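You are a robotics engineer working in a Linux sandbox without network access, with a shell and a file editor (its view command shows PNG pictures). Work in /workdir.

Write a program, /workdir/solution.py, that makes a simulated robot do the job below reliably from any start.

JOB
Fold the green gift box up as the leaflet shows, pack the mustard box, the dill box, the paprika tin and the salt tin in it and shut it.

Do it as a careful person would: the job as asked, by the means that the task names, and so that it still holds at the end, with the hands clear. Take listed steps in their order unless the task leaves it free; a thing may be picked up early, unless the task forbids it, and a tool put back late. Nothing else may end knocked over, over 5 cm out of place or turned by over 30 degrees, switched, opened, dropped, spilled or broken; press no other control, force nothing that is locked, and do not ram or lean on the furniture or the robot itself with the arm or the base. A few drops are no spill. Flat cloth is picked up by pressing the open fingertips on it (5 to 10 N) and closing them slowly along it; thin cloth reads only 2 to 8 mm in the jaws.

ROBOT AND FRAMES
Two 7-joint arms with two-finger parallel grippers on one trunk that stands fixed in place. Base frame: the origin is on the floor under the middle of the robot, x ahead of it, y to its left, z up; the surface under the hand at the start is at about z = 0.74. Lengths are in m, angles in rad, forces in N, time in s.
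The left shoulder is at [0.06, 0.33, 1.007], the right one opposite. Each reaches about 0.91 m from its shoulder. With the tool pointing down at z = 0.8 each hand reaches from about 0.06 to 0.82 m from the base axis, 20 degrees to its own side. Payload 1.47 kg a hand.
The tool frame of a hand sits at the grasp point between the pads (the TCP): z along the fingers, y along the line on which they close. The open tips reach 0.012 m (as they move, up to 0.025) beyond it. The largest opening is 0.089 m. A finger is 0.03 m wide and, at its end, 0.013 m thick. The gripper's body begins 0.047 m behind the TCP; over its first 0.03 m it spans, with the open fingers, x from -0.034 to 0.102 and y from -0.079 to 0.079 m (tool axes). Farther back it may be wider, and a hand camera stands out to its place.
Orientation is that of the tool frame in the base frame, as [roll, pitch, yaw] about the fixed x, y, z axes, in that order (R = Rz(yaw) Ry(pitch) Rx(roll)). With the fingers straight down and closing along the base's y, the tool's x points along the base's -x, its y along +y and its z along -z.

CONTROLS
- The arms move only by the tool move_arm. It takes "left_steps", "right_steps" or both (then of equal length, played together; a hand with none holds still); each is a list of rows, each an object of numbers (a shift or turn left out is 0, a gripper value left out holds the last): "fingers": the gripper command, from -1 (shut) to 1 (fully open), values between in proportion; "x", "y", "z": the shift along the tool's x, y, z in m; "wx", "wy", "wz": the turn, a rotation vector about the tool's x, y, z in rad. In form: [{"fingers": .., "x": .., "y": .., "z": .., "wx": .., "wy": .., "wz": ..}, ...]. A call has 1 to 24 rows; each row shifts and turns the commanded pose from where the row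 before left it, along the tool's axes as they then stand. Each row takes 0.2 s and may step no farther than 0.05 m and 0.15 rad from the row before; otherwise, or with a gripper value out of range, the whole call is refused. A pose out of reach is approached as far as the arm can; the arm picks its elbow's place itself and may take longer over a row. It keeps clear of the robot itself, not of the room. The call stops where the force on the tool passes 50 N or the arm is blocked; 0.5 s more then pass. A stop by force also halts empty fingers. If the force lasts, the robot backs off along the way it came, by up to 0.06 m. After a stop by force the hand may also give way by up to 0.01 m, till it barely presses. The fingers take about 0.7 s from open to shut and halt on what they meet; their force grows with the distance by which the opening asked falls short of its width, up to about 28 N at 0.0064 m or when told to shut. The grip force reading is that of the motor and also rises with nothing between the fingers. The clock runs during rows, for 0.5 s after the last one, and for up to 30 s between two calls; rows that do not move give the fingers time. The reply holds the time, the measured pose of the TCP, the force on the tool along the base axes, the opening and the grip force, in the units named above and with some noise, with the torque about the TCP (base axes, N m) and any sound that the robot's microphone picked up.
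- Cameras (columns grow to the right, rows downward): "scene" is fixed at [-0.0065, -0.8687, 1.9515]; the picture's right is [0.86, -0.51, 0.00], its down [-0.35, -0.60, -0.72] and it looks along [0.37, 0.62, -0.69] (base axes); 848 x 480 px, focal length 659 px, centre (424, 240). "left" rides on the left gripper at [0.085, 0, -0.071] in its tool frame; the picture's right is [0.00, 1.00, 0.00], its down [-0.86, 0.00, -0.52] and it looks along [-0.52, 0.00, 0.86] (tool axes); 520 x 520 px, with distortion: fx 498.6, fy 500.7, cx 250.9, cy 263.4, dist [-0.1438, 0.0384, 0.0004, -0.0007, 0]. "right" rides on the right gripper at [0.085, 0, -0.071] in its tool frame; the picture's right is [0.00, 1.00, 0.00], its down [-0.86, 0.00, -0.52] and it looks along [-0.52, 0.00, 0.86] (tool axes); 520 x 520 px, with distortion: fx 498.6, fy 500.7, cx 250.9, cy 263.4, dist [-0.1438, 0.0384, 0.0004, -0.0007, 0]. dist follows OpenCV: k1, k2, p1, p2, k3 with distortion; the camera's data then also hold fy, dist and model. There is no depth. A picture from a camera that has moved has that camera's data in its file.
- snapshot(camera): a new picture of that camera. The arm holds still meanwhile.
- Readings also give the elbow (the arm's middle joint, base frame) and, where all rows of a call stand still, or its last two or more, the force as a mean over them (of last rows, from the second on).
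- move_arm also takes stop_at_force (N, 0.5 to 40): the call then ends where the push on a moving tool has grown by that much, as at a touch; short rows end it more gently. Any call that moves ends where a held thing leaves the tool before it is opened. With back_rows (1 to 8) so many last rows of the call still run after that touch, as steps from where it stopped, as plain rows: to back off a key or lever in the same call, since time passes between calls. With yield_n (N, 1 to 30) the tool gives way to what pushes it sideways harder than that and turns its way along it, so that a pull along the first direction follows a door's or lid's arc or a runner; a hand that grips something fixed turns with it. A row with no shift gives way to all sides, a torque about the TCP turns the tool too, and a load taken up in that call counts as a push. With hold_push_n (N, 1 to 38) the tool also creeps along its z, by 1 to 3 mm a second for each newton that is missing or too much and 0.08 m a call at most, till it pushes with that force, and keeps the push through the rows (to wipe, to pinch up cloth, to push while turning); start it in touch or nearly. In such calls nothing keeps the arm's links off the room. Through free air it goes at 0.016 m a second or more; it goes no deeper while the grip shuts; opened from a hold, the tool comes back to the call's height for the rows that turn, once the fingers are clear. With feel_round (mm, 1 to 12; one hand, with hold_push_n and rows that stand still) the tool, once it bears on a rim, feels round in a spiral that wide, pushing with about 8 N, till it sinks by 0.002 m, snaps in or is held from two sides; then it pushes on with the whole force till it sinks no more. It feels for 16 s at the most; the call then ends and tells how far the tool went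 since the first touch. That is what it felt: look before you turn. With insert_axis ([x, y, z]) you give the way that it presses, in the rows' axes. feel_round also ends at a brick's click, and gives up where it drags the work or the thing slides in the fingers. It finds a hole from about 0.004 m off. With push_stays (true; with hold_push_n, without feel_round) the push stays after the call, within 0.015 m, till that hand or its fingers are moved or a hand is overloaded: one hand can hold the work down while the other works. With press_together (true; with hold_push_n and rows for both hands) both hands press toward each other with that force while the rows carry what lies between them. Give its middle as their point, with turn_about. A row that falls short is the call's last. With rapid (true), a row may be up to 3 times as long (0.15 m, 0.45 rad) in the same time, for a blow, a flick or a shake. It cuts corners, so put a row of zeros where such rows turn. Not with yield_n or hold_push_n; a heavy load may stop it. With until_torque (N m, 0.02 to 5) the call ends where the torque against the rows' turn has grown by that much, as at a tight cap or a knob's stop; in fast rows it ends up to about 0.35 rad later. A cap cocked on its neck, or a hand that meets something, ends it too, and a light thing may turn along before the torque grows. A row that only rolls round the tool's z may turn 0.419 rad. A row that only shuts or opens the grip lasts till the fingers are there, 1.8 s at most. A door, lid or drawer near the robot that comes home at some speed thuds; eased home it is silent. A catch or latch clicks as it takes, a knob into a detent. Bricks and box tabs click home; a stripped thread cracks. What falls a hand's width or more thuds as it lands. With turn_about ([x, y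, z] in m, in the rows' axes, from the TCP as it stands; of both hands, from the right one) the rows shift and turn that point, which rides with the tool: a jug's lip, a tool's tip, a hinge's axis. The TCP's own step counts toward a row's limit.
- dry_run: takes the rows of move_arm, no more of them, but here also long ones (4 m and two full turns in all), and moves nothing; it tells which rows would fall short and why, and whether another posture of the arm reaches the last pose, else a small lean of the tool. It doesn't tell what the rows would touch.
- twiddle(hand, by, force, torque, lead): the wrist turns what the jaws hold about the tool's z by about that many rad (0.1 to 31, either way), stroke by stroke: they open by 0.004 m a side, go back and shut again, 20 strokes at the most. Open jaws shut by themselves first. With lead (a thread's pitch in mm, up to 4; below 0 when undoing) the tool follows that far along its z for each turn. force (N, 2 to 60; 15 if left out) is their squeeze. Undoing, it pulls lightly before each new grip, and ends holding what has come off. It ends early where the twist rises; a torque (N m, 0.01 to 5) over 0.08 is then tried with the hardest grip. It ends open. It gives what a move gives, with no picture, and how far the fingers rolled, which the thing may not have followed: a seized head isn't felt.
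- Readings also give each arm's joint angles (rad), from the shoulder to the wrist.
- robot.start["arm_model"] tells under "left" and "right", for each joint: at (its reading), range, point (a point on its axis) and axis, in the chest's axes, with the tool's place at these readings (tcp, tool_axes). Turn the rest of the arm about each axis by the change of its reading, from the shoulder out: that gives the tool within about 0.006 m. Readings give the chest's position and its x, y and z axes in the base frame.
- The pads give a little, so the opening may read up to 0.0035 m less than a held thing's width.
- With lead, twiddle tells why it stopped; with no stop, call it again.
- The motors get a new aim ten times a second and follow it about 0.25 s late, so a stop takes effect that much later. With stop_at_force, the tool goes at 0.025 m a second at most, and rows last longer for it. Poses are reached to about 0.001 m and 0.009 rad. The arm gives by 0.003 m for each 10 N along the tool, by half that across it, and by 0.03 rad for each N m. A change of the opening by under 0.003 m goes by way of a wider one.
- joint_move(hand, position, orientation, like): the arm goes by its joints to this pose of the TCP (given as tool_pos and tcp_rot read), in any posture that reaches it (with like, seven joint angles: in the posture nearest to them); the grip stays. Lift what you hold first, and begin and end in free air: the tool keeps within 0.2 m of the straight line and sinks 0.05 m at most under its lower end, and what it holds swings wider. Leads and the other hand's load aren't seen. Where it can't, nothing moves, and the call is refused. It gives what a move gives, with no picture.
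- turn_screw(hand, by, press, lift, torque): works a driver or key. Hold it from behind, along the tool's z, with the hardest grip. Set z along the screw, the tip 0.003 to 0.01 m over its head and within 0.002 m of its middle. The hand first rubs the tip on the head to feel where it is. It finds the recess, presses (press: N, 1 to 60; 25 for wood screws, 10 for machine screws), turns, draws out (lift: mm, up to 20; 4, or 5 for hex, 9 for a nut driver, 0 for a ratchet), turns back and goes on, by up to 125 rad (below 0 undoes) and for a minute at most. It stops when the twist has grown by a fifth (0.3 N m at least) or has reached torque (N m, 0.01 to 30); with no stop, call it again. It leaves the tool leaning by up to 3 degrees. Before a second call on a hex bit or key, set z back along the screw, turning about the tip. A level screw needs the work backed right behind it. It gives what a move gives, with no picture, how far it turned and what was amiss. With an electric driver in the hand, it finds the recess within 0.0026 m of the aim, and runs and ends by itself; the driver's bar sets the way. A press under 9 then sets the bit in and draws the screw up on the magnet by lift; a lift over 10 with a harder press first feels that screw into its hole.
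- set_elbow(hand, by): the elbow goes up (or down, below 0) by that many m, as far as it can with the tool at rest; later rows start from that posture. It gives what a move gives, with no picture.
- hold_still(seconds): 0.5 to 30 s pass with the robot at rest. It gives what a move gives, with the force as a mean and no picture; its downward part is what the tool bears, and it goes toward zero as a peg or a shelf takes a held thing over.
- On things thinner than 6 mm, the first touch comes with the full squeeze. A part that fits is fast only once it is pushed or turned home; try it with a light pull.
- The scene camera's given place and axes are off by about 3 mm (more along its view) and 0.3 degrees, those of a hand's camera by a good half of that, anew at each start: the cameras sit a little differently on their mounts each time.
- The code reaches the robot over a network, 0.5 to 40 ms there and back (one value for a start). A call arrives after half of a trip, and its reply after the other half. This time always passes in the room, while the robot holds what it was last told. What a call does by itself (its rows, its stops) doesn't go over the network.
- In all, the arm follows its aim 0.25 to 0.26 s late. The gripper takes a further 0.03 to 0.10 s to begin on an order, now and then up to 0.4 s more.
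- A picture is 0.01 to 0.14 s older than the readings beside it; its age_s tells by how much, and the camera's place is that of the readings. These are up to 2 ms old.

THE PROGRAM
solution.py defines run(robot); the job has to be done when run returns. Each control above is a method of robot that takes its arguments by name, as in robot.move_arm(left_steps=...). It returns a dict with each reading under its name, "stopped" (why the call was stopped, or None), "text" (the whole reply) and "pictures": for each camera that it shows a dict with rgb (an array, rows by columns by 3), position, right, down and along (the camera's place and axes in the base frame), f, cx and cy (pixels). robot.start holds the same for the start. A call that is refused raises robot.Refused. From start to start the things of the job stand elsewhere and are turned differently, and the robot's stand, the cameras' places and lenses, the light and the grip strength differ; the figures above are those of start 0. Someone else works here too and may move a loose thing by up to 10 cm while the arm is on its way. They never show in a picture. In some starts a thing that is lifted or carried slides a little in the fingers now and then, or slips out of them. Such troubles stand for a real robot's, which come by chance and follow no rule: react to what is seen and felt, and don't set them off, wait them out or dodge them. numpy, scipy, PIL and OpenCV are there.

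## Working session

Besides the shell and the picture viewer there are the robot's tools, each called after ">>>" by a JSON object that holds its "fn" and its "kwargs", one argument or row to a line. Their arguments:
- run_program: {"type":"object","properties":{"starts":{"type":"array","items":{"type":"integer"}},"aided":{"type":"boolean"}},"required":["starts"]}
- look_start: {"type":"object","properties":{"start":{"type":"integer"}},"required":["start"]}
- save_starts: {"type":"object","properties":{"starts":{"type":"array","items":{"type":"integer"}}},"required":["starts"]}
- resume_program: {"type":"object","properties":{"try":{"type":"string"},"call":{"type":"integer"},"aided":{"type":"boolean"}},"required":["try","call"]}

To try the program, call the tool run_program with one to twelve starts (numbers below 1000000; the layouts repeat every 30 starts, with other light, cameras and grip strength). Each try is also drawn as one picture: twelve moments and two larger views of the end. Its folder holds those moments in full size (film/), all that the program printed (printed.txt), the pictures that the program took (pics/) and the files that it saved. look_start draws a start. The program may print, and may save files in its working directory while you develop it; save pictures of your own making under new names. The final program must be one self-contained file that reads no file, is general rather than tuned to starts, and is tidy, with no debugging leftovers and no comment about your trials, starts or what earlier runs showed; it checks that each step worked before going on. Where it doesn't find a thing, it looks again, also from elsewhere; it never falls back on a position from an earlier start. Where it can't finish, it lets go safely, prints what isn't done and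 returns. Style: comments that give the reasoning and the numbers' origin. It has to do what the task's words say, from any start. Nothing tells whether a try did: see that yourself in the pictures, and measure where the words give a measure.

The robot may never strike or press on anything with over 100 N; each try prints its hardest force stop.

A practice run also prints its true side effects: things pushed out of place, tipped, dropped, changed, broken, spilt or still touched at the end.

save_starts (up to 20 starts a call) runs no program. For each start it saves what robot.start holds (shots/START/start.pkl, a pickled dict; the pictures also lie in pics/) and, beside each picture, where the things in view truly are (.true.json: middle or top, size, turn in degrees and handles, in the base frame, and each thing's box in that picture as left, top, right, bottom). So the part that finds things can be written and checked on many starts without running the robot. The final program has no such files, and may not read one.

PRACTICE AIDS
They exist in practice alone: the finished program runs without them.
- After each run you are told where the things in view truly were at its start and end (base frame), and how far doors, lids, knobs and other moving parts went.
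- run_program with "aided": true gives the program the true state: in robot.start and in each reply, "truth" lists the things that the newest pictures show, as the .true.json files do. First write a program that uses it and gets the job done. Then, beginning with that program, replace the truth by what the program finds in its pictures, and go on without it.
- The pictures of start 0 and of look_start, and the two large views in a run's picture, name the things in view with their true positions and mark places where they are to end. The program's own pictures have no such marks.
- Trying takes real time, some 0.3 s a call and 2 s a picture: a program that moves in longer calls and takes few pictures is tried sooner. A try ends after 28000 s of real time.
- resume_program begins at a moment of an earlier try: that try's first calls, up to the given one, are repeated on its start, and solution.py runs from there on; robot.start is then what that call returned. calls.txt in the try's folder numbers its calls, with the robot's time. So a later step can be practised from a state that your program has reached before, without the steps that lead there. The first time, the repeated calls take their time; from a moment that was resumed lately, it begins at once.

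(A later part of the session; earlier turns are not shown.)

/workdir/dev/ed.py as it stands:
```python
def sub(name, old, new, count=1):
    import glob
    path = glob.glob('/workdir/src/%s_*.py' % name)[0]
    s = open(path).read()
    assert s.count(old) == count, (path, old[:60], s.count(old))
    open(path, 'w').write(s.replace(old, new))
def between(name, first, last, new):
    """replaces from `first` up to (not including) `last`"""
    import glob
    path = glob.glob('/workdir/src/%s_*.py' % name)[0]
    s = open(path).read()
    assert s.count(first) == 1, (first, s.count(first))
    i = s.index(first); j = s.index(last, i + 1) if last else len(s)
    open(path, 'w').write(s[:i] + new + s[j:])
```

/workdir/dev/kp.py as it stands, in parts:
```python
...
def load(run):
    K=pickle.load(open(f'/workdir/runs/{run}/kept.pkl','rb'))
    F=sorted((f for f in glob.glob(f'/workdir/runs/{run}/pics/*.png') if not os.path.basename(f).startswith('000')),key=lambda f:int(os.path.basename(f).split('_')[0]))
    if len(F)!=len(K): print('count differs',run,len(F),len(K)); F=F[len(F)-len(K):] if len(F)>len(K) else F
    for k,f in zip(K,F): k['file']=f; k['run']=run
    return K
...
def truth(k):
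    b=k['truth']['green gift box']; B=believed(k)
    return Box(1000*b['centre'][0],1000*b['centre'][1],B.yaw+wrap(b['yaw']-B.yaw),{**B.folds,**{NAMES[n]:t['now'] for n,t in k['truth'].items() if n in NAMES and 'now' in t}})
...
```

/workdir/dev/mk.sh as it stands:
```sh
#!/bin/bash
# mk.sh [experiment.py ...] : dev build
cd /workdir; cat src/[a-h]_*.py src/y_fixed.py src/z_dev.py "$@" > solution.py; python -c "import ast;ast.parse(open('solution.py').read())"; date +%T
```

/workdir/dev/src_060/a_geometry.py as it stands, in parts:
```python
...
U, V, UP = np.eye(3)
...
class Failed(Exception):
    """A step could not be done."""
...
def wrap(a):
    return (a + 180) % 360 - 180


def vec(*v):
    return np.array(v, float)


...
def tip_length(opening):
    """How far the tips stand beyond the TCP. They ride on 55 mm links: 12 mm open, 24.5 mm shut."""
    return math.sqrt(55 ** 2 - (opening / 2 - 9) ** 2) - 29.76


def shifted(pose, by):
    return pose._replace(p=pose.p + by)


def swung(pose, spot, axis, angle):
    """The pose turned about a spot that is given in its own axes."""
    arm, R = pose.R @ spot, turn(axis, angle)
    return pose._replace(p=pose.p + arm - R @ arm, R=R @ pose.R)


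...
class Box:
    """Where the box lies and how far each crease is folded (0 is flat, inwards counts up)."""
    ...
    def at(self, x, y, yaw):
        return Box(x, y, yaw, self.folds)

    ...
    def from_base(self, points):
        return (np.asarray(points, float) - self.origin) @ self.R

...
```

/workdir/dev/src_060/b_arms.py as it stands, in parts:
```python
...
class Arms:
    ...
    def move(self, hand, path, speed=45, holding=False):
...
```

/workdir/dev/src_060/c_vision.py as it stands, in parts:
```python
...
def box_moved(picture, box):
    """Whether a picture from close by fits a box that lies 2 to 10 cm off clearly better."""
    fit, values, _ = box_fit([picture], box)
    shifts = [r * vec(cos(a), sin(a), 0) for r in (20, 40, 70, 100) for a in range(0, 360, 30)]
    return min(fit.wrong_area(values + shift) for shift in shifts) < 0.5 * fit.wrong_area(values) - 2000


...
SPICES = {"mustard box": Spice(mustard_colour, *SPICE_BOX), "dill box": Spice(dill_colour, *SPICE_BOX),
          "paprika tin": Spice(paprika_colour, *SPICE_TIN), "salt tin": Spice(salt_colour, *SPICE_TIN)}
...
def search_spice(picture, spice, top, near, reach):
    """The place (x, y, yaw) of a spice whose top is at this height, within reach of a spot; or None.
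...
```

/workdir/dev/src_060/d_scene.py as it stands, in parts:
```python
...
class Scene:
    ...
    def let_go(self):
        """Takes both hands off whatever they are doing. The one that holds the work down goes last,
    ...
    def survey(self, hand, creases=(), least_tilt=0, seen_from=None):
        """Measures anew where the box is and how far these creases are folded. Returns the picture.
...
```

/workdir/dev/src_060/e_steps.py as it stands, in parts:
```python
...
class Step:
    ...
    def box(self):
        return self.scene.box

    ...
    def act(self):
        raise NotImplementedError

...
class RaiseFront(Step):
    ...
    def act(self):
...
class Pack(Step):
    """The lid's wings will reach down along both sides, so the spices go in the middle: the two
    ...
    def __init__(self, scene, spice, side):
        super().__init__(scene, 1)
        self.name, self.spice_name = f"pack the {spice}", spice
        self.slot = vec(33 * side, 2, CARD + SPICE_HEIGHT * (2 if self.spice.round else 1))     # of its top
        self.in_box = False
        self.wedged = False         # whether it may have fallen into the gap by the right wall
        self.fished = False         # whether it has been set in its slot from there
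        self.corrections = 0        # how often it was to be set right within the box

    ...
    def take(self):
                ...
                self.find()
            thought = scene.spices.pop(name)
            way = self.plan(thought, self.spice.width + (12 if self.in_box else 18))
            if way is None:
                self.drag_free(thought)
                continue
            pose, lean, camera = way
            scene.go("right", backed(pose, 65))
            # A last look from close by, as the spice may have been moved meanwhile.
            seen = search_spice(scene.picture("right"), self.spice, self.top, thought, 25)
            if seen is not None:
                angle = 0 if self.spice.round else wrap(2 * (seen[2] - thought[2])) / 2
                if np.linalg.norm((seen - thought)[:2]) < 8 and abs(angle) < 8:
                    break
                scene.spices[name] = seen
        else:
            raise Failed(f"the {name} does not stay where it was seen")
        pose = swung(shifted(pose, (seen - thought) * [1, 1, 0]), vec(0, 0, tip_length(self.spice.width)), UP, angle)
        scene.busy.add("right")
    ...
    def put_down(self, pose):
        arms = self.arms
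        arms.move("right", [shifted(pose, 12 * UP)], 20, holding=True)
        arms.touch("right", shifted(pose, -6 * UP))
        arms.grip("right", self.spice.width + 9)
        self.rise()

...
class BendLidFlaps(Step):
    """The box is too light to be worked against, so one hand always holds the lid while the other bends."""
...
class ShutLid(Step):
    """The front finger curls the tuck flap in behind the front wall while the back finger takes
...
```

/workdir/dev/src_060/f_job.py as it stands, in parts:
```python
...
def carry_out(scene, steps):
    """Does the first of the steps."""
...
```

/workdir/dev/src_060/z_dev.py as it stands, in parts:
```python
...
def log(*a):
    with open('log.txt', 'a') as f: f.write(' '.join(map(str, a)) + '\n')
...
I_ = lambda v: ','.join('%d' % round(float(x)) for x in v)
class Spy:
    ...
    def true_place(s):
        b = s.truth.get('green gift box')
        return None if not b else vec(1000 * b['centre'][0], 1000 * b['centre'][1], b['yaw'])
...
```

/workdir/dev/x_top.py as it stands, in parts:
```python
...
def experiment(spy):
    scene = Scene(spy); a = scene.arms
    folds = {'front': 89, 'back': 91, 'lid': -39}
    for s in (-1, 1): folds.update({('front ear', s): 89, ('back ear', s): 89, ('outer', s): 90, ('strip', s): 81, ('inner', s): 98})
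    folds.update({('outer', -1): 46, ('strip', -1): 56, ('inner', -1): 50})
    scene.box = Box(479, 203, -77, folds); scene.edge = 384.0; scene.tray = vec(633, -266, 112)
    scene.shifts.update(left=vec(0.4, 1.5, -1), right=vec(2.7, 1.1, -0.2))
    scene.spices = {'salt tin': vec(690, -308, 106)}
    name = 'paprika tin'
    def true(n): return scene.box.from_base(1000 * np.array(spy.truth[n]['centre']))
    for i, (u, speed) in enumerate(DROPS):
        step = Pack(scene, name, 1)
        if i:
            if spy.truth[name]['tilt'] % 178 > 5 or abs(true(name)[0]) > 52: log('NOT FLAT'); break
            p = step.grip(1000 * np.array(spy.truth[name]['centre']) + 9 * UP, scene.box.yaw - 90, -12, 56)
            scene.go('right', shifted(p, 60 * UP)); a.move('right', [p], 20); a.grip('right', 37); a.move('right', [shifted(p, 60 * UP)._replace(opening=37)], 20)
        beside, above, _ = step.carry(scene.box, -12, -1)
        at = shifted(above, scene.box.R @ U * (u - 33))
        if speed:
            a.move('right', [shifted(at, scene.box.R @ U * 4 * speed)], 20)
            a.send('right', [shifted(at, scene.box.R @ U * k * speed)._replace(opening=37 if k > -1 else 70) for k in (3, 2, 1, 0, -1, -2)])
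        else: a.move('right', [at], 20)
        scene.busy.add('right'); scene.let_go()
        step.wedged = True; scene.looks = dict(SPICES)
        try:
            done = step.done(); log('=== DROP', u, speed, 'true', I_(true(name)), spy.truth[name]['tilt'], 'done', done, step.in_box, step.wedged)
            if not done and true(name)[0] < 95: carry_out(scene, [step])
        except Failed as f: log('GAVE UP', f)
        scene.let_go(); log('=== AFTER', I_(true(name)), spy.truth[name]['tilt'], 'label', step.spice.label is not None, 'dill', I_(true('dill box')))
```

View /workdir/runs/060_start158/film.png

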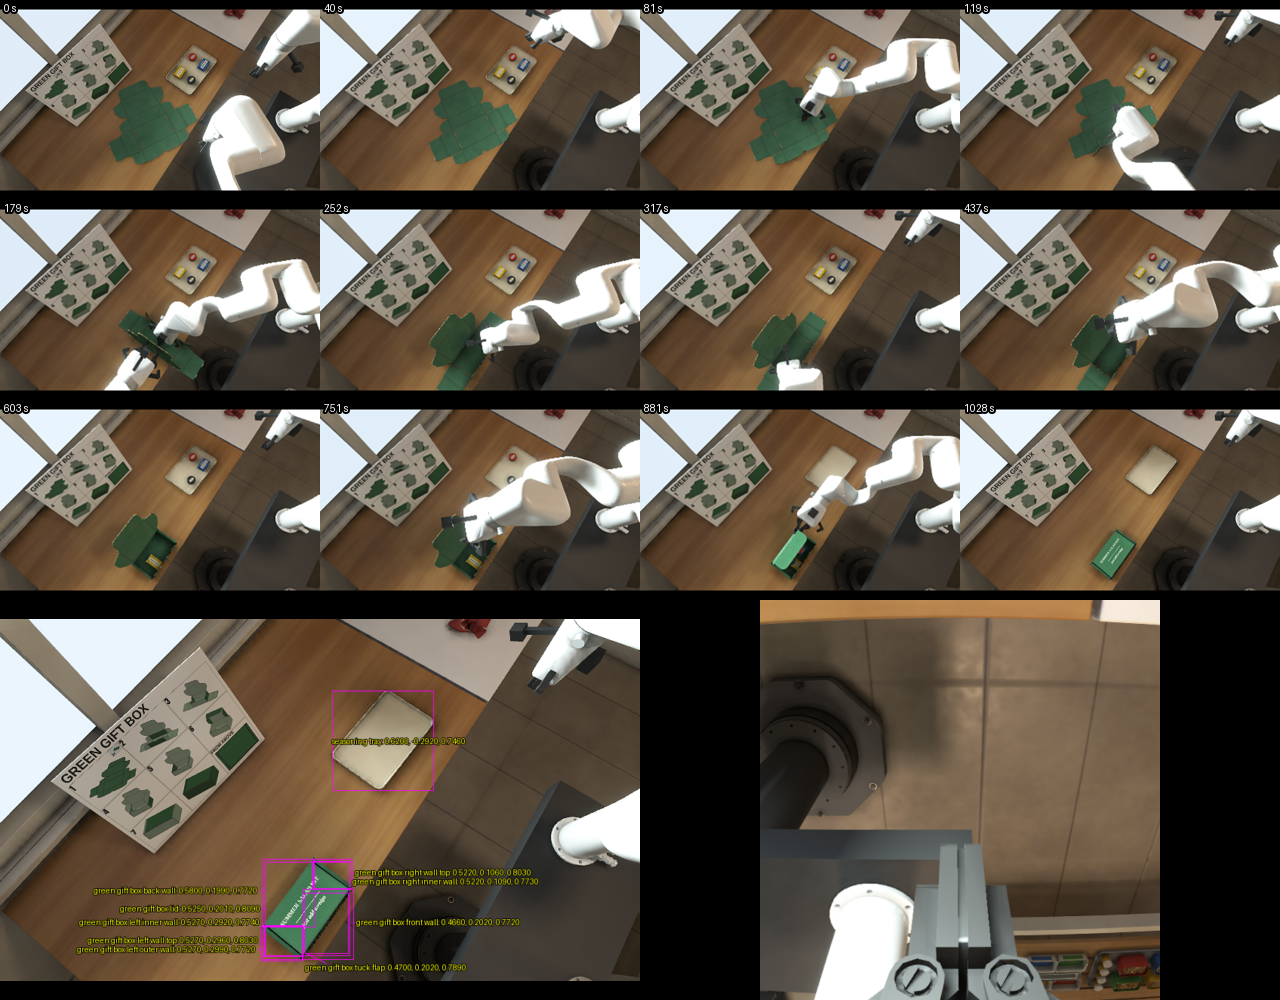

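```bash
cd /workdir; sed -n '/^class ShutLid/,$p' src/e_steps.py
```

```text
class ShutLid(Step):
    """The front finger curls the tuck flap in behind the front wall while the back finger takes
    the lid down. The other hand stands behind the box, which would else slide away."""

    name = "shut the lid"
    yaws = BendLidFlaps.yaws
    least = {"lid": 84, "tuck": 80, ("wing", -1): 80, ("wing", 1): 80}
    tilt = 30
    along = 0       # both hands work this far to the right of the middle, where that is easier to reach
    felt_shut = False

    def backstop(self, box, off=0):
        towards = U * cos(25) + V * sin(25)
        return box.pose((self.along, HALF_V + 2 + off, 40), leaning(towards, 45), np.cross(UP, towards), 0, (-FACE, 0))

    def astride(self, box, point, lean, opening, finger):
        """The fingers close along v and lean to the front; the edge of the front (-1) or back (1) pad is at the point."""
        across = V * cos(lean) + UP * sin(lean)
        return box.pose(point + self.along * U - finger * across * opening / 2, leaning(-V, lean), -U, opening)

    def on_tuck(self, box, slope, tuck, lean, off=0):
        """The front pad's edge on the tuck flap. From a slope of about 128 on, the back pad's edge bears on the lid."""
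        span = 44
        along = span * sin(lean + 180 - slope) / sin(tuck) - CARD / 2 * sin(tuck / 2) / cos(tuck / 2)
        return self.astride(box, on_lid(slope, min(along, 34), -CARD / 2 - off, tuck), lean, span, -1)

    def on_top(self, box, slope, lean=0, opening=89):
        return self.astride(box, on_lid(slope, 62, -CARD / 2), lean, opening, 1)

    def paths(self, box):
        poses = [backed(self.on_tuck(box, 97, 60, 0, 12), 50), self.on_tuck(box, 158, 113, 20), self.on_top(box, 180)]
        return [(OTHER[self.hand], [backed(self.backstop(box, 8), 50), self.backstop(box)]), (self.hand, poses)]

    def suits(self, box, strain, spare):
        for most, self.along in itertools.product(sorted({EASY, strain}), (0, 30, 55)):
            if super().suits(box, most, spare):
                return True
        return False

    def act(self):
        scene, arms, box, hand, other = self.scene, self.arms, self.box, self.hand, OTHER[self.hand]
        slope, tuck = box.folds["back"] + box.folds["lid"], box.folds["tuck"]
        scene.reach(other, self.backstop(box, 8))
        arms.move(other, [self.backstop(box)])
        if slope < 160:
            scene.reach(hand, self.on_tuck(box, slope, tuck, 0, 12))
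            # The tuck flap's tip passes the front wall's top at a slope of 150, 16 mm inside it, and is 30 mm down at 169.
            way = ((100, 63, 0), (120, 78, 0), (128, 87, 2), (135, 97, 6), (141, 107, 10), (146, 116, 14), (150, 120, 17),
                   (154, 118, 19), (158, 113, 20), (162, 108, 18), (166, 104, 13), (169, 101, 8))
            arms.move(hand, [self.on_tuck(box, max(a, slope + 3), b, lean) for a, b, lean in way], 7)
            arms.move(hand, [self.on_top(box, *place) for place in ((169, 8, 56), (170, 4, 72), (171,), (175,))], 8)
        else:       # the tuck flap is in already
            scene.reach(hand, self.on_top(box, 158))
        arms.touch(hand, self.on_top(box, 184), 10)
        # The last 10 degrees don't show in the box's outline, but they are felt: each is 1 mm at the fingertip.
        self.felt_shut = arms.tip(hand)[2] < TABLE + WALL + CARD + 1
        self.expect({"lid": 90, "tuck": 89, ("wing", -1): 103, ("wing", 1): 103})
        scene.withdraw(hand, 80)
        arms.move(other, [self.backstop(box, 8), backed(self.backstop(box, 8), 50)])
        scene.busy.discard(other)

    def done(self):
        return super().done() and self.felt_shut
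```

```bash
cd /workdir; awk '/STEP pack the mustard/{f=1} /STEP pack the dill/{f=0} f' runs/060_start158/log.txt | cut -c1-120 | head -64; awk '/STEP shut the lid/{f=1} f' runs/060_start158/log.txt | cut -c1-120 | sed -n 1,24p; ls runs/060_start158/pics | tail -45 | tr '\n' ' '
```

```text
STEP pack the mustard box call 273 cpu38
274 t511 move<withdraw:1693 r 71,-30,98 F 0,0,0 o0 H-0  
275 t513 swing<travel:1694 l -237,-148,288 F 0,0,0 o89 H0  
276 t515 swing<travel:1694 r 16,47,404 F 0,0,-1 o0 H-0  
277 t516 move<grip:1694 r 21,42,415 F -1,-1,0 o89 H-1  
278 snap right picture_<look_at 
SURVEY 528,197,-91  l=-39(?) cpu0.5
279 t518 move<grip:1698 r 12,44,407 F 1,0,0 o60 H0  
280 t520 swing<travel:1698 r 417,138,78 F 0,0,0 o60 H-0  
281 snap right picture_<take 
282 t522 move<take:1698 r 423,140,45 F 0,0,0 o60 H-1  
283 t525 touch<take:1698 r 429,140,15 F -1,0,0 o60 H-1  
284 t526 move<grip:1698 r 429,140,12 F 0,0,0 o43 H1  
285 t527 move<act:1702 r 430,139,86 F 1,-1,0 o43 H-1  
286 t531 move<travel:1705 r 200,2,86 F 0,-1,0 o43 H-0  
287 t533 move<act:1706 r -33,3,86 F 0,0,0 o43 H-0  
288 snap right picture_<act 
289 t535 move<put_down:1716 r -33,2,23 F 0,0,-1 o42 H0  
290 t536 touch<put_down:1716 r -33,2,17 F 0,0,1 o42 H0  
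291 t537 move<grip:1716 r -32,2,18 F 0,0,0 o51 H-0  
292 t539 move<rise:1716 r -32,2,104 F 0,1,-1 o50 H-0  
293 t542 swing<travel:0 r 18,46,406 F 0,0,1 o51 H0  
294 t543 move<grip:0 r 22,42,414 F 0,0,0 o89 H-0  
295 snap right picture_<look_at 
SURVEY 524,196,-90  l=-39(?) cpu0.7
PACKED mustard box False True
296 t546 move<grip:1698 r 18,50,406 F 0,1,0 o54 H1  
297 t549 swing<travel:1698 r -17,-34,78 F 1,1,0 o54 H-0  
298 snap right picture_<take 
299 t552 swing<travel:1698 r 637,-140,278 F 0,0,0 o54 H-1  
300 t554 swing<travel:1698 l -25,-62,315 F 1,1,0 o89 H0  
301 snap left picture_<look_at 
302 t565 swing<travel:1698 l -243,-146,288 F 1,1,0 o89 H-1  
303 t568 swing<travel:1698 r -20,-35,78 F 0,0,0 o54 H-1  
304 snap right picture_<take 
305 t571 swing<travel:1698 r 637,-140,278 F 0,0,0 o54 H0  
306 t572 swing<travel:1698 l -27,-64,314 F 0,1,0 o89 H-0  
307 snap left picture_<look_at 
308 t584 swing<travel:1698 l -243,-145,288 F 0,-1,0 o89 H-1  
309 t588 swing<travel:1698 r -19,-35,77 F 1,-1,0 o54 H-1  
310 snap right picture_<take 
311 t592 swing<travel:1698 r 638,-140,278 F 0,0,0 o54 H-1  
312 t593 swing<travel:1698 l -26,-63,315 F -1,2,0 o89 H-0  
313 snap left picture_<look_at 
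314 t603 swing<travel:1698 l -243,-146,288 F -1,0,1 o89 H-0  
315 t607 swing<travel:1698 r -18,-33,78 F 0,-1,1 o54 H0  
316 snap right picture_<take 
317 t611 swing<travel:1698 r 637,-139,278 F 1,-1,0 o54 H1  
318 t612 swing<travel:1698 l -25,-61,314 F 0,0,0 o89 H0  
319 snap left picture_<look_at 
320 t623 swing<travel:1698 l -243,-145,288 F -1,-1,0 o89 H0  
321 t627 swing<travel:1698 r -19,-35,78 F 0,0,0 o54 H1  
322 snap right picture_<take 
FAILED the mustard box does not stay where it was seen
323 t630 swing<travel:0 r 18,46,405 F -1,0,0 o54 H0  
324 t632 move<grip:0 r 22,42,413 F -1,-1,-1 o89 H0  
325 snap right picture_<look_at 
SURVEY 523,196,-90  l=-39(?) cpu0.5
PACKED mustard box False True
326 t634 move<grip:1698 r 18,46,405 F 0,-1,1 o54 H1  
327 t637 swing<travel:1698 r -17,-33,78 F 0,0,0 o54 H0  
328 snap right picture_<take 
329 t641 swing<travel:1698 r 636,-139,278 F 0,0,0 o54 H0  
330 t642 swing<travel:1698 l -25,-62,315 F 0,1,0 o89 H1  
STEP shut the lid call 447 cpu132
448 t889 move<grip:1909 r 155,-64,371 F 0,0,0 o0 H1  
449 t891 swing<travel:1909 r 56,96,76 F 0,0,0 o0 H-0  
450 snap right picture_<reach 
451 t892 move<reach:1909 r 24,79,41 F 0,1,0 o0 H-1  
452 t893 move<act:1910 r 24,72,40 F 0,1,0 o0 H1  
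453 t897 swing<travel:1912 l 29,33,244 F 0,0,0 o0 H0  
454 t898 move<grip:1912 l 30,34,245 F -1,1,0 o44 H1  
455 t899 move<reach:1912 l 30,33,195 F -1,0,0 o44 H0  
456 t905 move<act:1916 l 30,-28,80 F -1,2,3 o47 H1  
457 t906 move<act:1916 l 30,-31,75 F 0,0,5 o46 H0  
458 t907 move<act:1917 l 30,-48,71 F -1,1,3 o89 H-0  
459 t909 touch<act:1920 l 30,-45,67 F -1,3,9 o90 H0  
460 t910 move<withdraw:1924 l 31,-47,147 F 0,-1,0 o89 H1  
461 t911 move<act:1925 r 56,95,75 F 0,0,0 o0 H0  
462 t912 swing<travel:0 r 139,92,229 F -1,0,-1 o0 H-0  
463 t915 swing<travel:0 r 643,-134,275 F -1,1,0 o0 H0  
464 t919 swing<travel:0 l -142,-109,302 F 0,0,0 o89 H1  
465 snap left picture_<look_at 
SURVEY 527,202,-91  l=90(?) tf=89(?) llw=103(?) rlw=103(?) cpu1.1
466 t922 swing<travel:1909 l -236,-151,288 F 0,0,0 o89 H0  
467 t924 swing<travel:1909 r 67,79,166 F 0,0,0 o0 H-0  
468 t925 swing<travel:1909 r 56,95,76 F 0,1,1 o0 H0  
469 snap right picture_<reach 
400_right.png 403_right.json 403_right.png 406_right.json 406_right.png 414_right.json 414_right.png 422_right.json 422_right.png 425_right.json 425_right.png 433_right.json 433_right.png 440_right.json 440_right.png 443_right.json 443_right.png 451_right.json 451_right.png 458_right.json 458_right.png 462_right.json 462_right.png 499_right.json 499_right.png 502_right.json 502_right.png 517_left.json 517_left.png 521_right.json 521_right.png 532_left.json 532_left.png 535_right.json 535_right.png 545_left.json 545_left.png 549_right.json 549_right.png 561_left.json 561_left.png 565_right.json 565_right.png 575_left.json 575_left.png 
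```

```bash
cd /workdir; ls runs/060_start158/pics/*.png | sed 's/.*\///' | tr '\n' ' '; echo; sed -n '/^def search_spice/,/^def search_tray/p' src/c_vision.py; sed -n '/^SPICE/,/^TRAY/p' src/[a-c]_*.py | head -70
```

```text
000_left.png 000_right.png 000_scene.png 001_left.png 002_right.png 003_scene.png 008_left.png 010_left.png 014_right.png 016_right.png 019_right.png 023_right.png 044_left.png 048_right.png 081_left.png 085_left.png 095_left.png 100_right.png 125_left.png 129_left.png 150_left.png 154_left.png 163_left.png 167_right.png 193_left.png 199_left.png 226_right.png 245_right.png 267_right.png 273_right.png 292_left.png 314_left.png 320_right.png 323_right.png 330_right.png 338_right.png 341_right.png 344_left.png 347_right.png 351_left.png 354_right.png 357_left.png 361_right.png 364_left.png 367_right.png 370_right.png 374_right.png 377_left.png 380_right.png 383_left.png 387_right.png 390_left.png 393_right.png 396_left.png 400_right.png 403_right.png 406_right.png 414_right.png 422_right.png 425_right.png 433_right.png 440_right.png 443_right.png 451_right.png 458_right.png 462_right.png 499_right.png 502_right.png 517_left.png 521_right.png 532_left.png 535_right.png 545_left.png 549_right.png 561_left.png 565_right.png 575_left.png 
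def search_spice(picture, spice, top, near, reach):
    """The place (x, y, yaw) of a spice whose top is at this height, within reach of a spot; or None.

    The top must have more of the colour than both its label and its surroundings."""
    view = Map([picture], spice.colour, top, near[:2], (reach + 45,) * 2, 1.5)

    def scores_at(yaw):
        face, wider = (view.drawn([scale * spice.outline], yaw, 55) for scale in (1, 1.35))
        if spice.label is None:
            return view.mean(face) - view.mean(wider - face) - 0.6      # the corner of a larger thing stands out by 1.1
        label = view.drawn([spice.label], yaw, 55)
        on_label, on_face, round_about = map(view.mean, (label, face - label, wider - face))
        return np.sqrt(np.maximum(on_face - on_label, 0) * np.maximum(on_face - round_about, 0))

    score, place = view.best(scores_at, range(0, 180, 15))
    score, place = view.best(scores_at, np.arange(-8, 9, 2) + place[2])
    return place if score > 0.7 else None     # a spice scores 0.9 to 1.6, other things 0.5 at most
SPICE_HEIGHT = 18.0
SPICE_TOP = TABLE + TRAY_FLOOR + SPICE_HEIGHT
SPICE_BOX = rectangle(66, 42), rectangle(56, 16), 42.0, False
SPICE_TIN = np.array([(23 * cos(a), 23 * sin(a)) for a in range(0, 360, 15)]), rectangle(29, 11), 46.0, True
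SPICES = {"mustard box": Spice(mustard_colour, *SPICE_BOX), "dill box": Spice(dill_colour, *SPICE_BOX),
          "paprika tin": Spice(paprika_colour, *SPICE_TIN), "salt tin": Spice(salt_colour, *SPICE_TIN)}


def overturned(spice):
    """Underneath it has no label, and a tin is of bare metal there."""
    return spice._replace(colour=grey_colour if spice.round else spice.colour, label=None)


def search_spice(picture, spice, top, near, reach):
    """The place (x, y, yaw) of a spice whose top is at this height, within reach of a spot; or None.

    The top must have more of the colour than both its label and its surroundings."""
    view = Map([picture], spice.colour, top, near[:2], (reach + 45,) * 2, 1.5)

    def scores_at(yaw):
        face, wider = (view.drawn([scale * spice.outline], yaw, 55) for scale in (1, 1.35))
        if spice.label is None:
            return view.mean(face) - view.mean(wider - face) - 0.6      # the corner of a larger thing stands out by 1.1
        label = view.drawn([spice.label], yaw, 55)
        on_label, on_face, round_about = map(view.mean, (label, face - label, wider - face))
        return np.sqrt(np.maximum(on_face - on_label, 0) * np.maximum(on_face - round_about, 0))

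    score, place = view.best(scores_at, range(0, 180, 15))
    score, place = view.best(scores_at, np.arange(-8, 9, 2) + place[2])
    return place if score > 0.7 else None     # a spice scores 0.9 to 1.6, other things 0.5 at most
```

```bash
cd /workdir/runs/060_start158/pics; python -c "
from PIL import Image
n=['323_right','330_right','338_right','341_right','344_left','403_right','422_right','440_right','458_right']
W=Image.new('RGB',(1560,1560))
for i,k in enumerate(n): W.paste(Image.open(k+'.png').convert('RGB'),((i%3)*520,(i//3)*520))
W.resize((1320,1320)).save('/tmp/m.png')"
```

```text
(no output)
```

View /tmp/m.png

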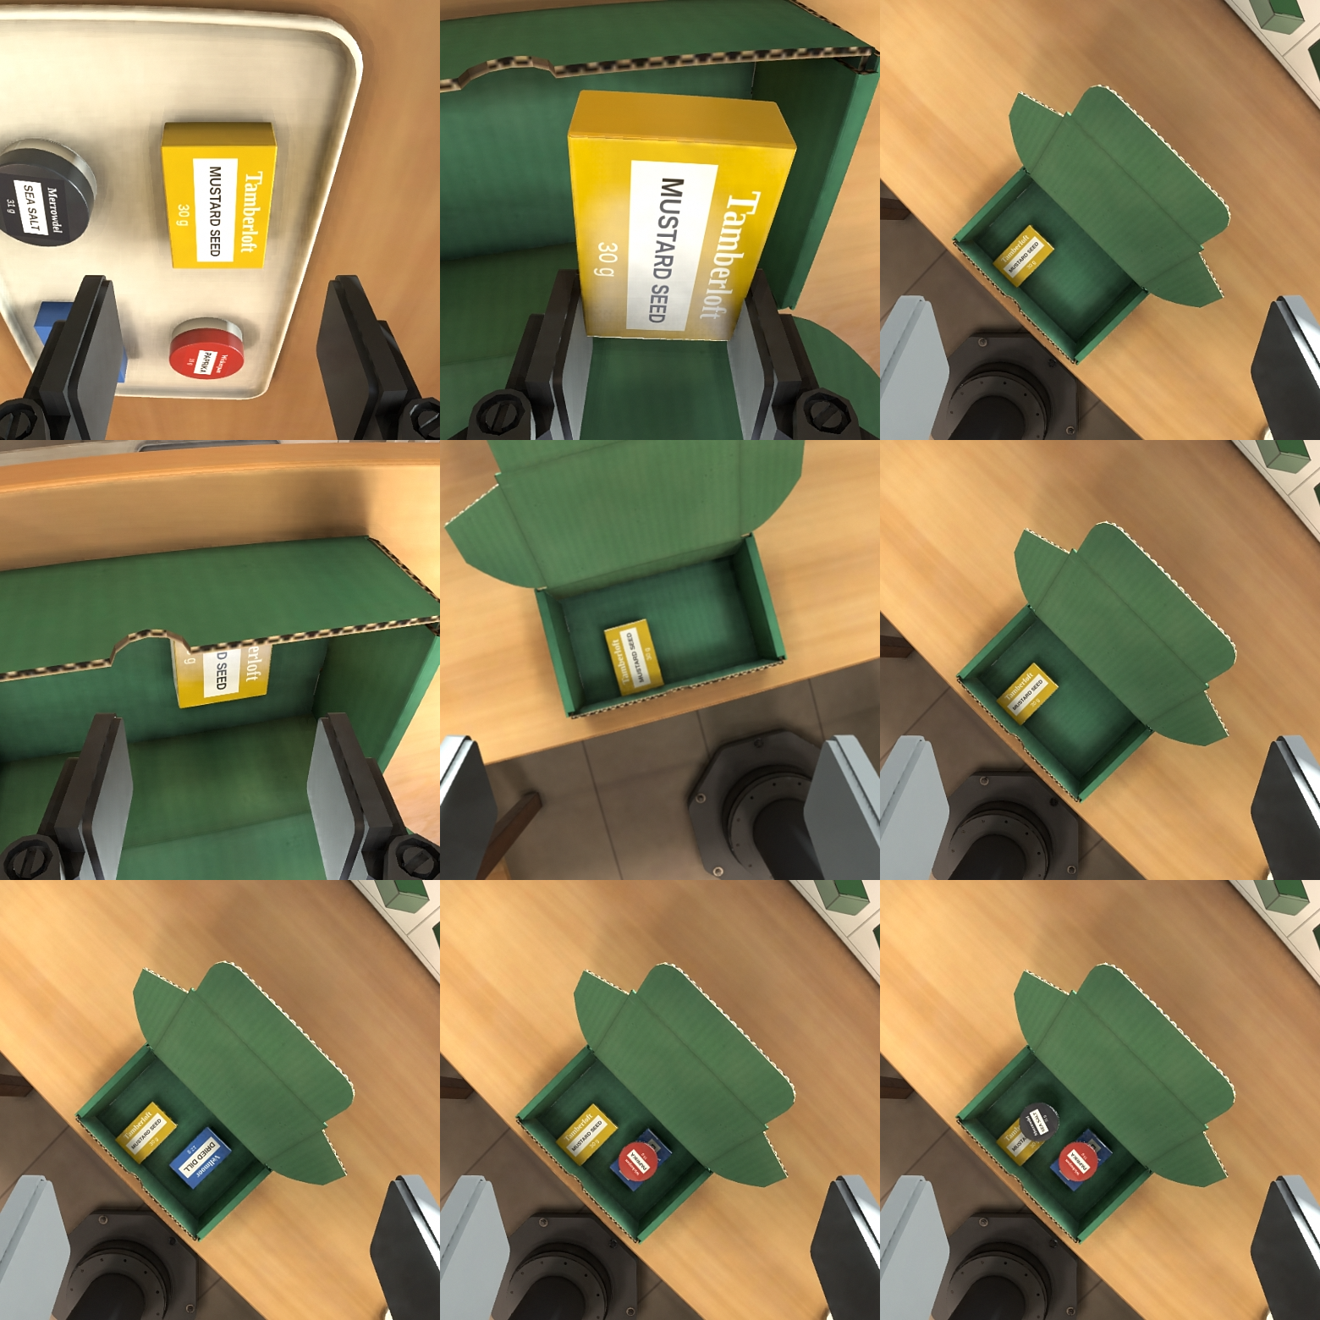

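```bash
cd /workdir; grep -H "PACKED" runs/0[3-6]*_start*/log.txt | grep -v "05[3-9]_start144" | cut -c1-110 | tail -50; echo; grep -H -E "FAILED" runs/060_*/log.txt | cut -c1-140; sed -n '/^class Picture/,/^def /p' src/c_vision.py | head -120
```

```text
runs/042_start22/log.txt:PACKED paprika tin True True 33,5,30,146,0
runs/042_start22/log.txt:PACKED salt tin True True -33,4,30,-144,0
runs/042_start25/log.txt:PACKED mustard box True True -35,-2,12,1,0
runs/042_start25/log.txt:PACKED mustard box True True -35,-3,12,1,0
runs/042_start25/log.txt:PACKED dill box True True 34,-2,12,0,0
runs/042_start25/log.txt:PACKED paprika tin True True 34,1,30,-35,0
runs/042_start25/log.txt:PACKED salt tin True True -34,1,30,-71,0
runs/042_start8/log.txt:PACKED mustard box True True -34,3,12,-2,0
runs/042_start8/log.txt:PACKED dill box False False 127,4,9,-178,0
runs/042_start8/log.txt:PACKED dill box False False 127,4,9,-178,0
runs/042_start8/log.txt:PACKED dill box True True 35,11,12,-1,0
runs/042_start8/log.txt:PACKED dill box True True 34,11,12,-1,0
runs/042_start8/log.txt:PACKED paprika tin True True 32,3,30,89,0
runs/042_start8/log.txt:PACKED salt tin True True -32,3,30,70,0
runs/046_start19/log.txt:PACKED mustard box False False 198,4,9,-4,0
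runs/046_start19/log.txt:PACKED salt tin False False 430,6,13,-66,0
runs/046_start26/log.txt:PACKED mustard box True True -33,-1,12,180,0
runs/046_start28/log.txt:PACKED salt tin True True -35,-2,30,-125,0
runs/049_start15/log.txt:PACKED paprika tin False False 224,6,9,8,0
runs/049_start15/log.txt:PACKED paprika tin False False 212,-4,9,37,0
runs/049_start15/log.txt:PACKED salt tin False False 340,129,13,-155,180
runs/049_start15/log.txt:PACKED salt tin False False 340,129,13,-155,180
runs/049_start15/log.txt:PACKED salt tin False False 340,129,13,-155,180
runs/049_start15/log.txt:PACKED salt tin False False 340,129,13,-155,180
runs/049_start15/log.txt:PACKED salt tin False False 340,129,13,-155,180
runs/049_start28/log.txt:PACKED paprika tin True True 36,-1,30,-107,0
runs/050_start120/log.txt:PACKED mustard box False False 452,102,13,-160,0
runs/050_start120/log.txt:PACKED mustard box True True -34,-2,12,180,0
runs/050_start126/log.txt:PACKED dill box True True 32,-2,12,180,0
runs/050_start126/log.txt:PACKED paprika tin True True 31,-2,30,110,0
runs/050_start128/log.txt:PACKED dill box True True 35,-3,12,180,0
runs/050_start128/log.txt:PACKED paprika tin True True 34,-2,30,88,0
runs/050_start128/log.txt:PACKED salt tin True True -32,-3,30,70,0
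runs/050_start131/log.txt:PACKED paprika tin True True 33,-2,30,29,0
runs/051_start132/log.txt:PACKED mustard box False False 356,155,13,-138,0
runs/051_start133/log.txt:PACKED paprika tin False False 376,43,13,91,0
runs/051_start137/log.txt:PACKED dill box True True 34,-1,12,-179,0
runs/051_start137/log.txt:PACKED paprika tin True True 33,-2,30,162,0
runs/051_start137/log.txt:PACKED salt tin True True -32,-2,30,124,0
runs/051_start139/log.txt:PACKED paprika tin False False 400,166,13,-54,0
runs/051_start140/log.txt:PACKED dill box True True 36,-1,12,-180,0
runs/051_start140/log.txt:PACKED paprika tin True True 35,-3,30,145,0
runs/051_start140/log.txt:PACKED salt tin True True -32,-4,30,141,0
runs/051_start141/log.txt:PACKED salt tin True True -34,-2,30,140,0
runs/051_start143/log.txt:PACKED paprika tin False False 358,194,13,59,0
runs/060_start157/log.txt:PACKED dill box False False
runs/060_start158/log.txt:PACKED mustard box False True
runs/060_start158/log.txt:PACKED mustard box False True
runs/060_start165/log.txt:PACKED salt tin False False
runs/060_start166/log.txt:PACKED mustard box False False

runs/060_start157/log.txt:FAILED the front wall's edge has slipped off the fingers
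runs/060_start157/log.txt:FAILED there is no free way for the right hand to [659.  -7. 838.]
runs/060_start158/log.txt:FAILED the front wall's edge has slipped off the fingers
runs/060_start158/log.txt:FAILED the mustard box does not stay where it was seen
runs/060_start158/log.txt:FAILED the mustard box does not stay where it was seen
runs/060_start163/log.txt:FAILED the front wall's edge has slipped off the fingers
runs/060_start164/log.txt:FAILED the front wall's edge has slipped off the fingers
runs/060_start165/log.txt:FAILED the salt tin is not in the fingers
runs/060_start166/log.txt:FAILED the mustard box is not in the fingers
runs/060_start167/log.txt:FAILED the front wall's edge has slipped off the fingers
class Picture:
    """A picture without its lens distortion. Its colours are kept as logarithms of ratios,
    which shadows and the exposure leave alone."""

    def __init__(self, data, robot_balls, shift):
        self.R = np.array([data["right"], data["down"], data["along"]])
        self.place = 1000 * np.array(data["position"]) + shift @ self.R
        self.K = np.array([[data["f"], 0, data["cx"]], [0, data.get("fy", data["f"]), data["cy"]], [0, 0, 1]])
        rgb = cv2.undistort(np.float32(data["rgb"]), self.K, np.array(data.get("dist", np.zeros(5)), float))
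        self.rgb = cv2.GaussianBlur(rgb, (0, 0), 0.7)
        red, green, blue = cv2.split(np.log(self.rgb + 4))
        self.red_green, self.green_blue, self.light = red - green, green - blue, (red + green + blue) / 3
        self.seen = np.ones(red.shape, np.float32)      # 0 where the robot is in the way
        for ball in robot_balls:
            depth = (ball[:3] - self.place) @ self.R[2]
            if depth > 1.6 * ball[3]:
                middle = self.pixels(ball[:3]).round().astype(int).tolist()
                cv2.circle(self.seen, middle, round(1.5 * ball[3] * data["f"] / depth), 0, -1)

    def pixels(self, points):
        seen_from_here = (np.asarray(points) - self.place) @ self.R.T @ self.K.T
        return seen_from_here[..., :2] / np.maximum(seen_from_here[..., 2:], 5)

    def middle(self, z):
        """Where the line of sight meets a level plane."""
        return self.place + self.R[2] * (z - self.place[2]) / self.R[2, 2]

    def silhouette(self, faces):
        return filled(self.seen.shape, map(self.pixels, faces))


class Map:
    """A level plane from above: 1 where some picture shows the colour, -1 where none does,
    0 where nothing is seen. Unless told otherwise, it covers all that the arms can reach."""

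    def __init__(self, pictures, colour, z, middle=(620, 25), half=(380, 775), cell=3.0):
        self.cell = cell
        self.x, self.y = np.meshgrid(*(np.arange(m - h, m + h, cell) for m, h in zip(middle, half)))
        layers = []
        for picture in pictures:
            where = np.float32(picture.pixels(np.dstack([self.x, self.y, np.full(self.x.shape, z)])))
            image = np.where(picture.seen > 0, cv2.GaussianBlur(colour(picture), (0, 0), 1), np.float32("nan"))
            layers.append(cv2.remap(image, where, None, cv2.INTER_NEAREST, borderValue=math.nan))
        self.values = np.nan_to_num(2 * np.fmax.reduce(layers) - 1)

    def drawn(self, outlines, yaw, reach):
        """The outlines, turned by the yaw, as cells round the middle of a square of that reach."""
        half, fine = math.ceil(reach / self.cell), 3
        to_cells = turn(UP, yaw)[:2, :2].T * fine / self.cell
        size = 2 * half + 1
        image = filled((fine * size,) * 2, (outline[:, :2] @ to_cells + fine * half + 1 for outline in outlines))
        return cv2.resize(image, (size, size), interpolation=cv2.INTER_AREA)

    def weighed(self, weights):
        return cv2.filter2D(self.values, -1, weights, borderType=cv2.BORDER_CONSTANT)

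    def mean(self, shape):
        return self.weighed(shape / shape.sum())

    def best(self, scores_at, yaws):
        """The best score, and its place (x, y, yaw)."""
        found = []
        for yaw in yaws:
            scores = scores_at(yaw)
            cell = scores.argmax()
            found.append((scores.flat[cell], vec(self.x.flat[cell], self.y.flat[cell], yaw)))
        return max(found, key=lambda item: item[0])

    def search(self, outlines, yaws):
        """The place at which a shape covers most of the colour and has least of it round about."""
        reach = max(np.linalg.norm(outline[:, :2], axis=1).max() for outline in outlines) + 5 * self.cell

        def scores_at(yaw):
            shape = self.drawn(outlines, yaw, reach)
            return self.weighed(2 * shape - cv2.dilate(shape, square(9)))

        return self.best(scores_at, yaws)[1]


class Fit:
    """Fits a shape to pictures. `faces(values, picture)` gives its faces for the values that are sought."""

    def __init__(self, pictures, colour, faces):
        self.views = [(picture, colour(picture)) for picture in pictures]
        self.faces = faces

    def misfit(self, values, blur):
        """Where silhouette and colour differ, blurred over that many pixels. Its square is an area in pixels."""
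        parts = []
        for picture, colour in self.views:
            differing = (picture.silhouette(self.faces(values, picture)) - colour) * picture.seen
            small = cv2.resize(differing, None, fx=1 / blur, fy=1 / blur, interpolation=cv2.INTER_AREA)
            parts.append(blur * cv2.GaussianBlur(small, (0, 0), 1).ravel())
        return np.concatenate(parts)

    def wrong_area(self, values):
        return float(np.square(self.misfit(values, 4)).sum())

    def refine(self, guess, steps, blurs):
        """Gauss-Newton from coarse to fine. A value's step moves its edge by about a pixel.
        A faint pull towards the guess keeps those values in place that the pictures don't show."""
        values, pull = np.array(guess, float), 0.02
        for blur in blurs:
            moves = np.diag(steps) * blur / 2
            for _ in range(6):
                J = np.array([self.misfit(values + move, blur) - self.misfit(values - move, blur) for move in moves]) / blur
                change = np.linalg.solve(J @ J.T + (pull + 2 / blur) * np.eye(len(values)),
                                         -J @ self.misfit(values, blur) - pull * (values - guess) / steps)
                values += np.clip(change, -3 * blur, 3 * blur) * steps
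                if np.abs(change).max() < 0.1 * blur:
                    break
        return values

    def agreement(self, values):
        """1 if all along the outline the colour is inside and not outside, 0 if the two don't differ."""
        good, length = 0.0, 0.0
        for picture, colour in self.views:
            shape = cv2.morphologyEx(picture.silhouette(self.faces(values, picture)), cv2.MORPH_CLOSE, square(7))
            inside = cv2.erode(shape, square(7)) - cv2.erode(shape, square(11))
            outside = cv2.dilate(shape, square(11)) - cv2.dilate(shape, square(7))
```

```bash
cd /workdir; ls -t dev/x_*.py | head -8; python - <<'EOF'
import pickle
s = pickle.load(open('runs/060_start158/states.pkl','rb'))
for k in (273,): print(k, s[k])
EOF
grep -n "" runs/060_start158/calls.txt | sed -n '272,276p;292,297p' | cut -c1-150; cat $(ls -t dev/x_*.py | sed -n 3p) | head -40; sed -n '/^def box_moved/,/^def /p' src/c_vision.py
```

```text
dev/x_top.py
dev/x_sab2.py
dev/x_jm.py
dev/x_short.py
dev/x_room.py
dev/x_drag.py
dev/x_cur.py
dev/x_sab3.py
273 {'box': (np.float64(527.639121531339), np.float64(201.8697651951555), np.float64(-90.22705900903246), {'front': 89, ('front ear', -1): np.float64(87.42392625883174), ('front ear', 1): np.float64(87.0), 'back': 91, 'lid': np.float64(-38.47129900084931), ('back ear', -1): np.float64(87.0), ('back ear', 1): np.float64(87.0), ('outer', 1): np.float64(88.42914171622523), ('strip', 1): 81, ('inner', 1): 98, ('outer', -1): np.float64(88.81941211157661), ('strip', -1): 81, ('inner', -1): 98}), 'edge': np.float64(435.0), 'tray': array([ 621.11067164, -293.21354063,   87.        ]), 'spices': {'salt tin': array([ 584.86067164, -231.96354063,   81.        ]), 'paprika tin': array([ 655.36067164, -356.46354063,   83.        ]),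 'mustard box': array([ 661.36067164, -236.46354063,   90.        ]), 'dill box': array([ 578.86067164, -351.96354063,   90.        ])}, 'shifts': {'left': array([-0.66427337, -0.98048517,  1.02539539]), 'right': array([-0.17931535, -0.62693748, -1.8175894 ]), 'scene': array([0., 0., 0.])}, 'busy': {'right'}, 'left': 6, 'holding': {'right': array([ -0.,  -0., -22.])}}
272:272 509.1 s move_arm
273:273 509.1 s snapshot
274:274 511.0 s move_arm
275:275 513.1 s joint_move
276:276 515.1 s joint_move
292:292 538.7 s move_arm
293:293 542.0 s joint_move
294:294 543.2 s move_arm
295:295 543.2 s snapshot
296:296 545.7 s move_arm
297:297 548.8 s joint_move
def experiment(spy):
    scene = Scene(spy); a = scene.arms; r = spy.r
    def jm(hand, pose, q=None):
        q = a.chains[hand].solve(pose) if q is None else q
        t = a.reading['t']; q0 = a.joints(hand)
        try:
            a.reading = r.joint_move(hand=hand, position=(pose.p / 1000).tolist(), orientation=Rotation.from_matrix(pose.R).as_euler('xyz').tolist(), like=q.tolist())
        except r.Refused as e:
            print('refused', e); return
        a.aim[hand] = pose
        with np.printoptions(precision=2):
            print(hand, 'dt %.1f' % (a.reading['t'] - t), 'dq %.2f' % np.abs(q - q0).max(), 'err', a.pose(hand).p - pose.p, np.degrees(turn_between(pose.R, a.pose(hand).R)), 'q-like', a.joints(hand) - q, 'H', a.force(OTHER[hand])[2], a.reading['stopped'],
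              [l for l in a.reading['text'].split('\n') if not re.match(r'(t|chest \w+|(left|right)_[a-z_ ]+):', l) and l.strip()])
    for h in OTHER: jm(h, Pose(vec(380, 440 * SIDE_OF[h], 1040), axes(-UP, U)))
    p = Pose(vec(480, -60, TABLE + 27), axes(-UP, U), 0)
    a.grip('right', 0); jm('right', shifted(p, 60 * UP)); a.move('right', [p]); a.hold_down('right', -22 * UP)
    g = Pose(vec(400, 400, 850), axes(leaning((0.26, 0.97), 62), UP))
    jm('left', g); jm('left', shifted(g, 20 * UP)); jm('left', shifted(g, 80 * UP))
    pk = Pose(vec(380, 440, 1040), axes(-UP, U)); jm('left', pk)
    q = a.joints('left'); qf = a.chains['left'].near(pk, q) * [1, -1, 1, 1, 1, 1, 1] + vec(-2.6, 0, 2.6, 0, 0, 0, 0)
    jm('left', pk, qf); jm('left', g); jm('left', pk)
    jm('left', Pose(vec(420, 200, 1080), axes(-UP, -V))); jm('left', Pose(vec(420, 200, 1080), axes(-UP, V))); jm('left', Pose(vec(420, 200, 1080), axes(-UP, -U+.3*V)));  jm('left', Pose(vec(420, 200, 1080), axes(-UP, -U-.3*V)))
    a.move('right', [shifted(p, 60 * UP)])
def box_moved(picture, box):
    """Whether a picture from close by fits a box that lies 2 to 10 cm off clearly better."""
    fit, values, _ = box_fit([picture], box)
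    shifts = [r * vec(cos(a), sin(a), 0) for r in (20, 40, 70, 100) for a in range(0, 360, 30)]
    return min(fit.wrong_area(values + shift) for shift in shifts) < 0.5 * fit.wrong_area(values) - 2000


def calibrated(pictures, cameras, box):
```

```bash
cd /workdir/dev; python - <<'EOF'
from ed import *
sub('e', '''            # A last look from close by, as the spice may have been moved meanwhile.
            seen = search_spice(scene.picture("right"), self.spice, self.top, thought, 25)
''', '''            # A last look from close by, as the spice may have been moved meanwhile. The walls hide one that is in the box.
            picture = scene.picture("right")
            if self.in_box and box_moved(picture, self.box):
                raise Failed("the box is no longer where it was")
            seen = thought if self.in_box else search_spice(picture, self.spice, self.top, thought, 25)
''')
EOF
cat > x_fix.py <<'EOF'

import pickle
CASES = {'mustard box': [(0, -19, 0), (-24, -5, 0), (18, -16, 0), (-10, -15, 15)], 'dill box': [(0, -19, 0), (24, -17, 0), (5, -14, -20)],
         'paprika tin': [(0, -26, 0), (22, 0, 0)], 'salt tin': [(0, -26, 0), (-20, -22, 0)]}
def experiment(spy):
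    scene = Scene(spy); a = scene.arms
    st = pickle.load(open('/workdir/runs/060_start158/states.pkl', 'rb'))[273]
    scene.box = Box(*st['box']); scene.edge = st['edge']; scene.tray = st['tray']; scene.spices = st['spices']; scene.shifts = st['shifts']; scene.busy = {'right'}
    scene.let_go(); scene.survey('right')
    def true(n):
        q = scene.box.at(*spy.true_place()).from_base(1000 * np.array(spy.truth[n]['centre']))
        return I_([*q, wrap(2 * (spy.truth[n].get('yaw', 0) - scene.box.yaw - 90)) / 2, spy.truth[n].get('tilt', 0)])
    for name, side in zip(SPICES, (-1, 1, 1, -1)):
        for i, (du, dv, dyaw) in enumerate(CASES[name]):
            step = Pack(scene, name, side)
            if i:
                step.done(); step.in_box = True
                scene.spices[name] = vec(*(1000 * np.array(spy.truth[name]['centre'][:2])), spy.truth[name]['yaw'])
            def staged(pose):
                pose = swung(shifted(pose, scene.box.R @ vec(du, dv, 0)), vec(0, 0, tip_length(42)), UP, dyaw)
                a.move('right', [shifted(pose, 60 * UP)], 20)
                Pack.put_down(step, pose)
            step.put_down = staged
            try:
                step.act(); step = Pack(scene, name, side)
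                done = step.done(); log('=== STAGED', name, (du, dv, dyaw), 'true', true(name), 'done', done, step.in_box)
                if not done: carry_out(scene, [step])
            except Failed as f: log('GAVE UP', f); scene.let_go()
            log('=== AFTER', true(name), 'corrections', step.corrections)
    carry_out(scene, [BendLidFlaps(scene, 1), ShutLid(scene, -1)]); carry_out(scene, [ShutLid(scene, -1)]); log('=== SHUT', spy.truth['lid']['now'])
EOF
cd ..; dev/mk.sh dev/x_fix.py
```

```text
04:15:37
```

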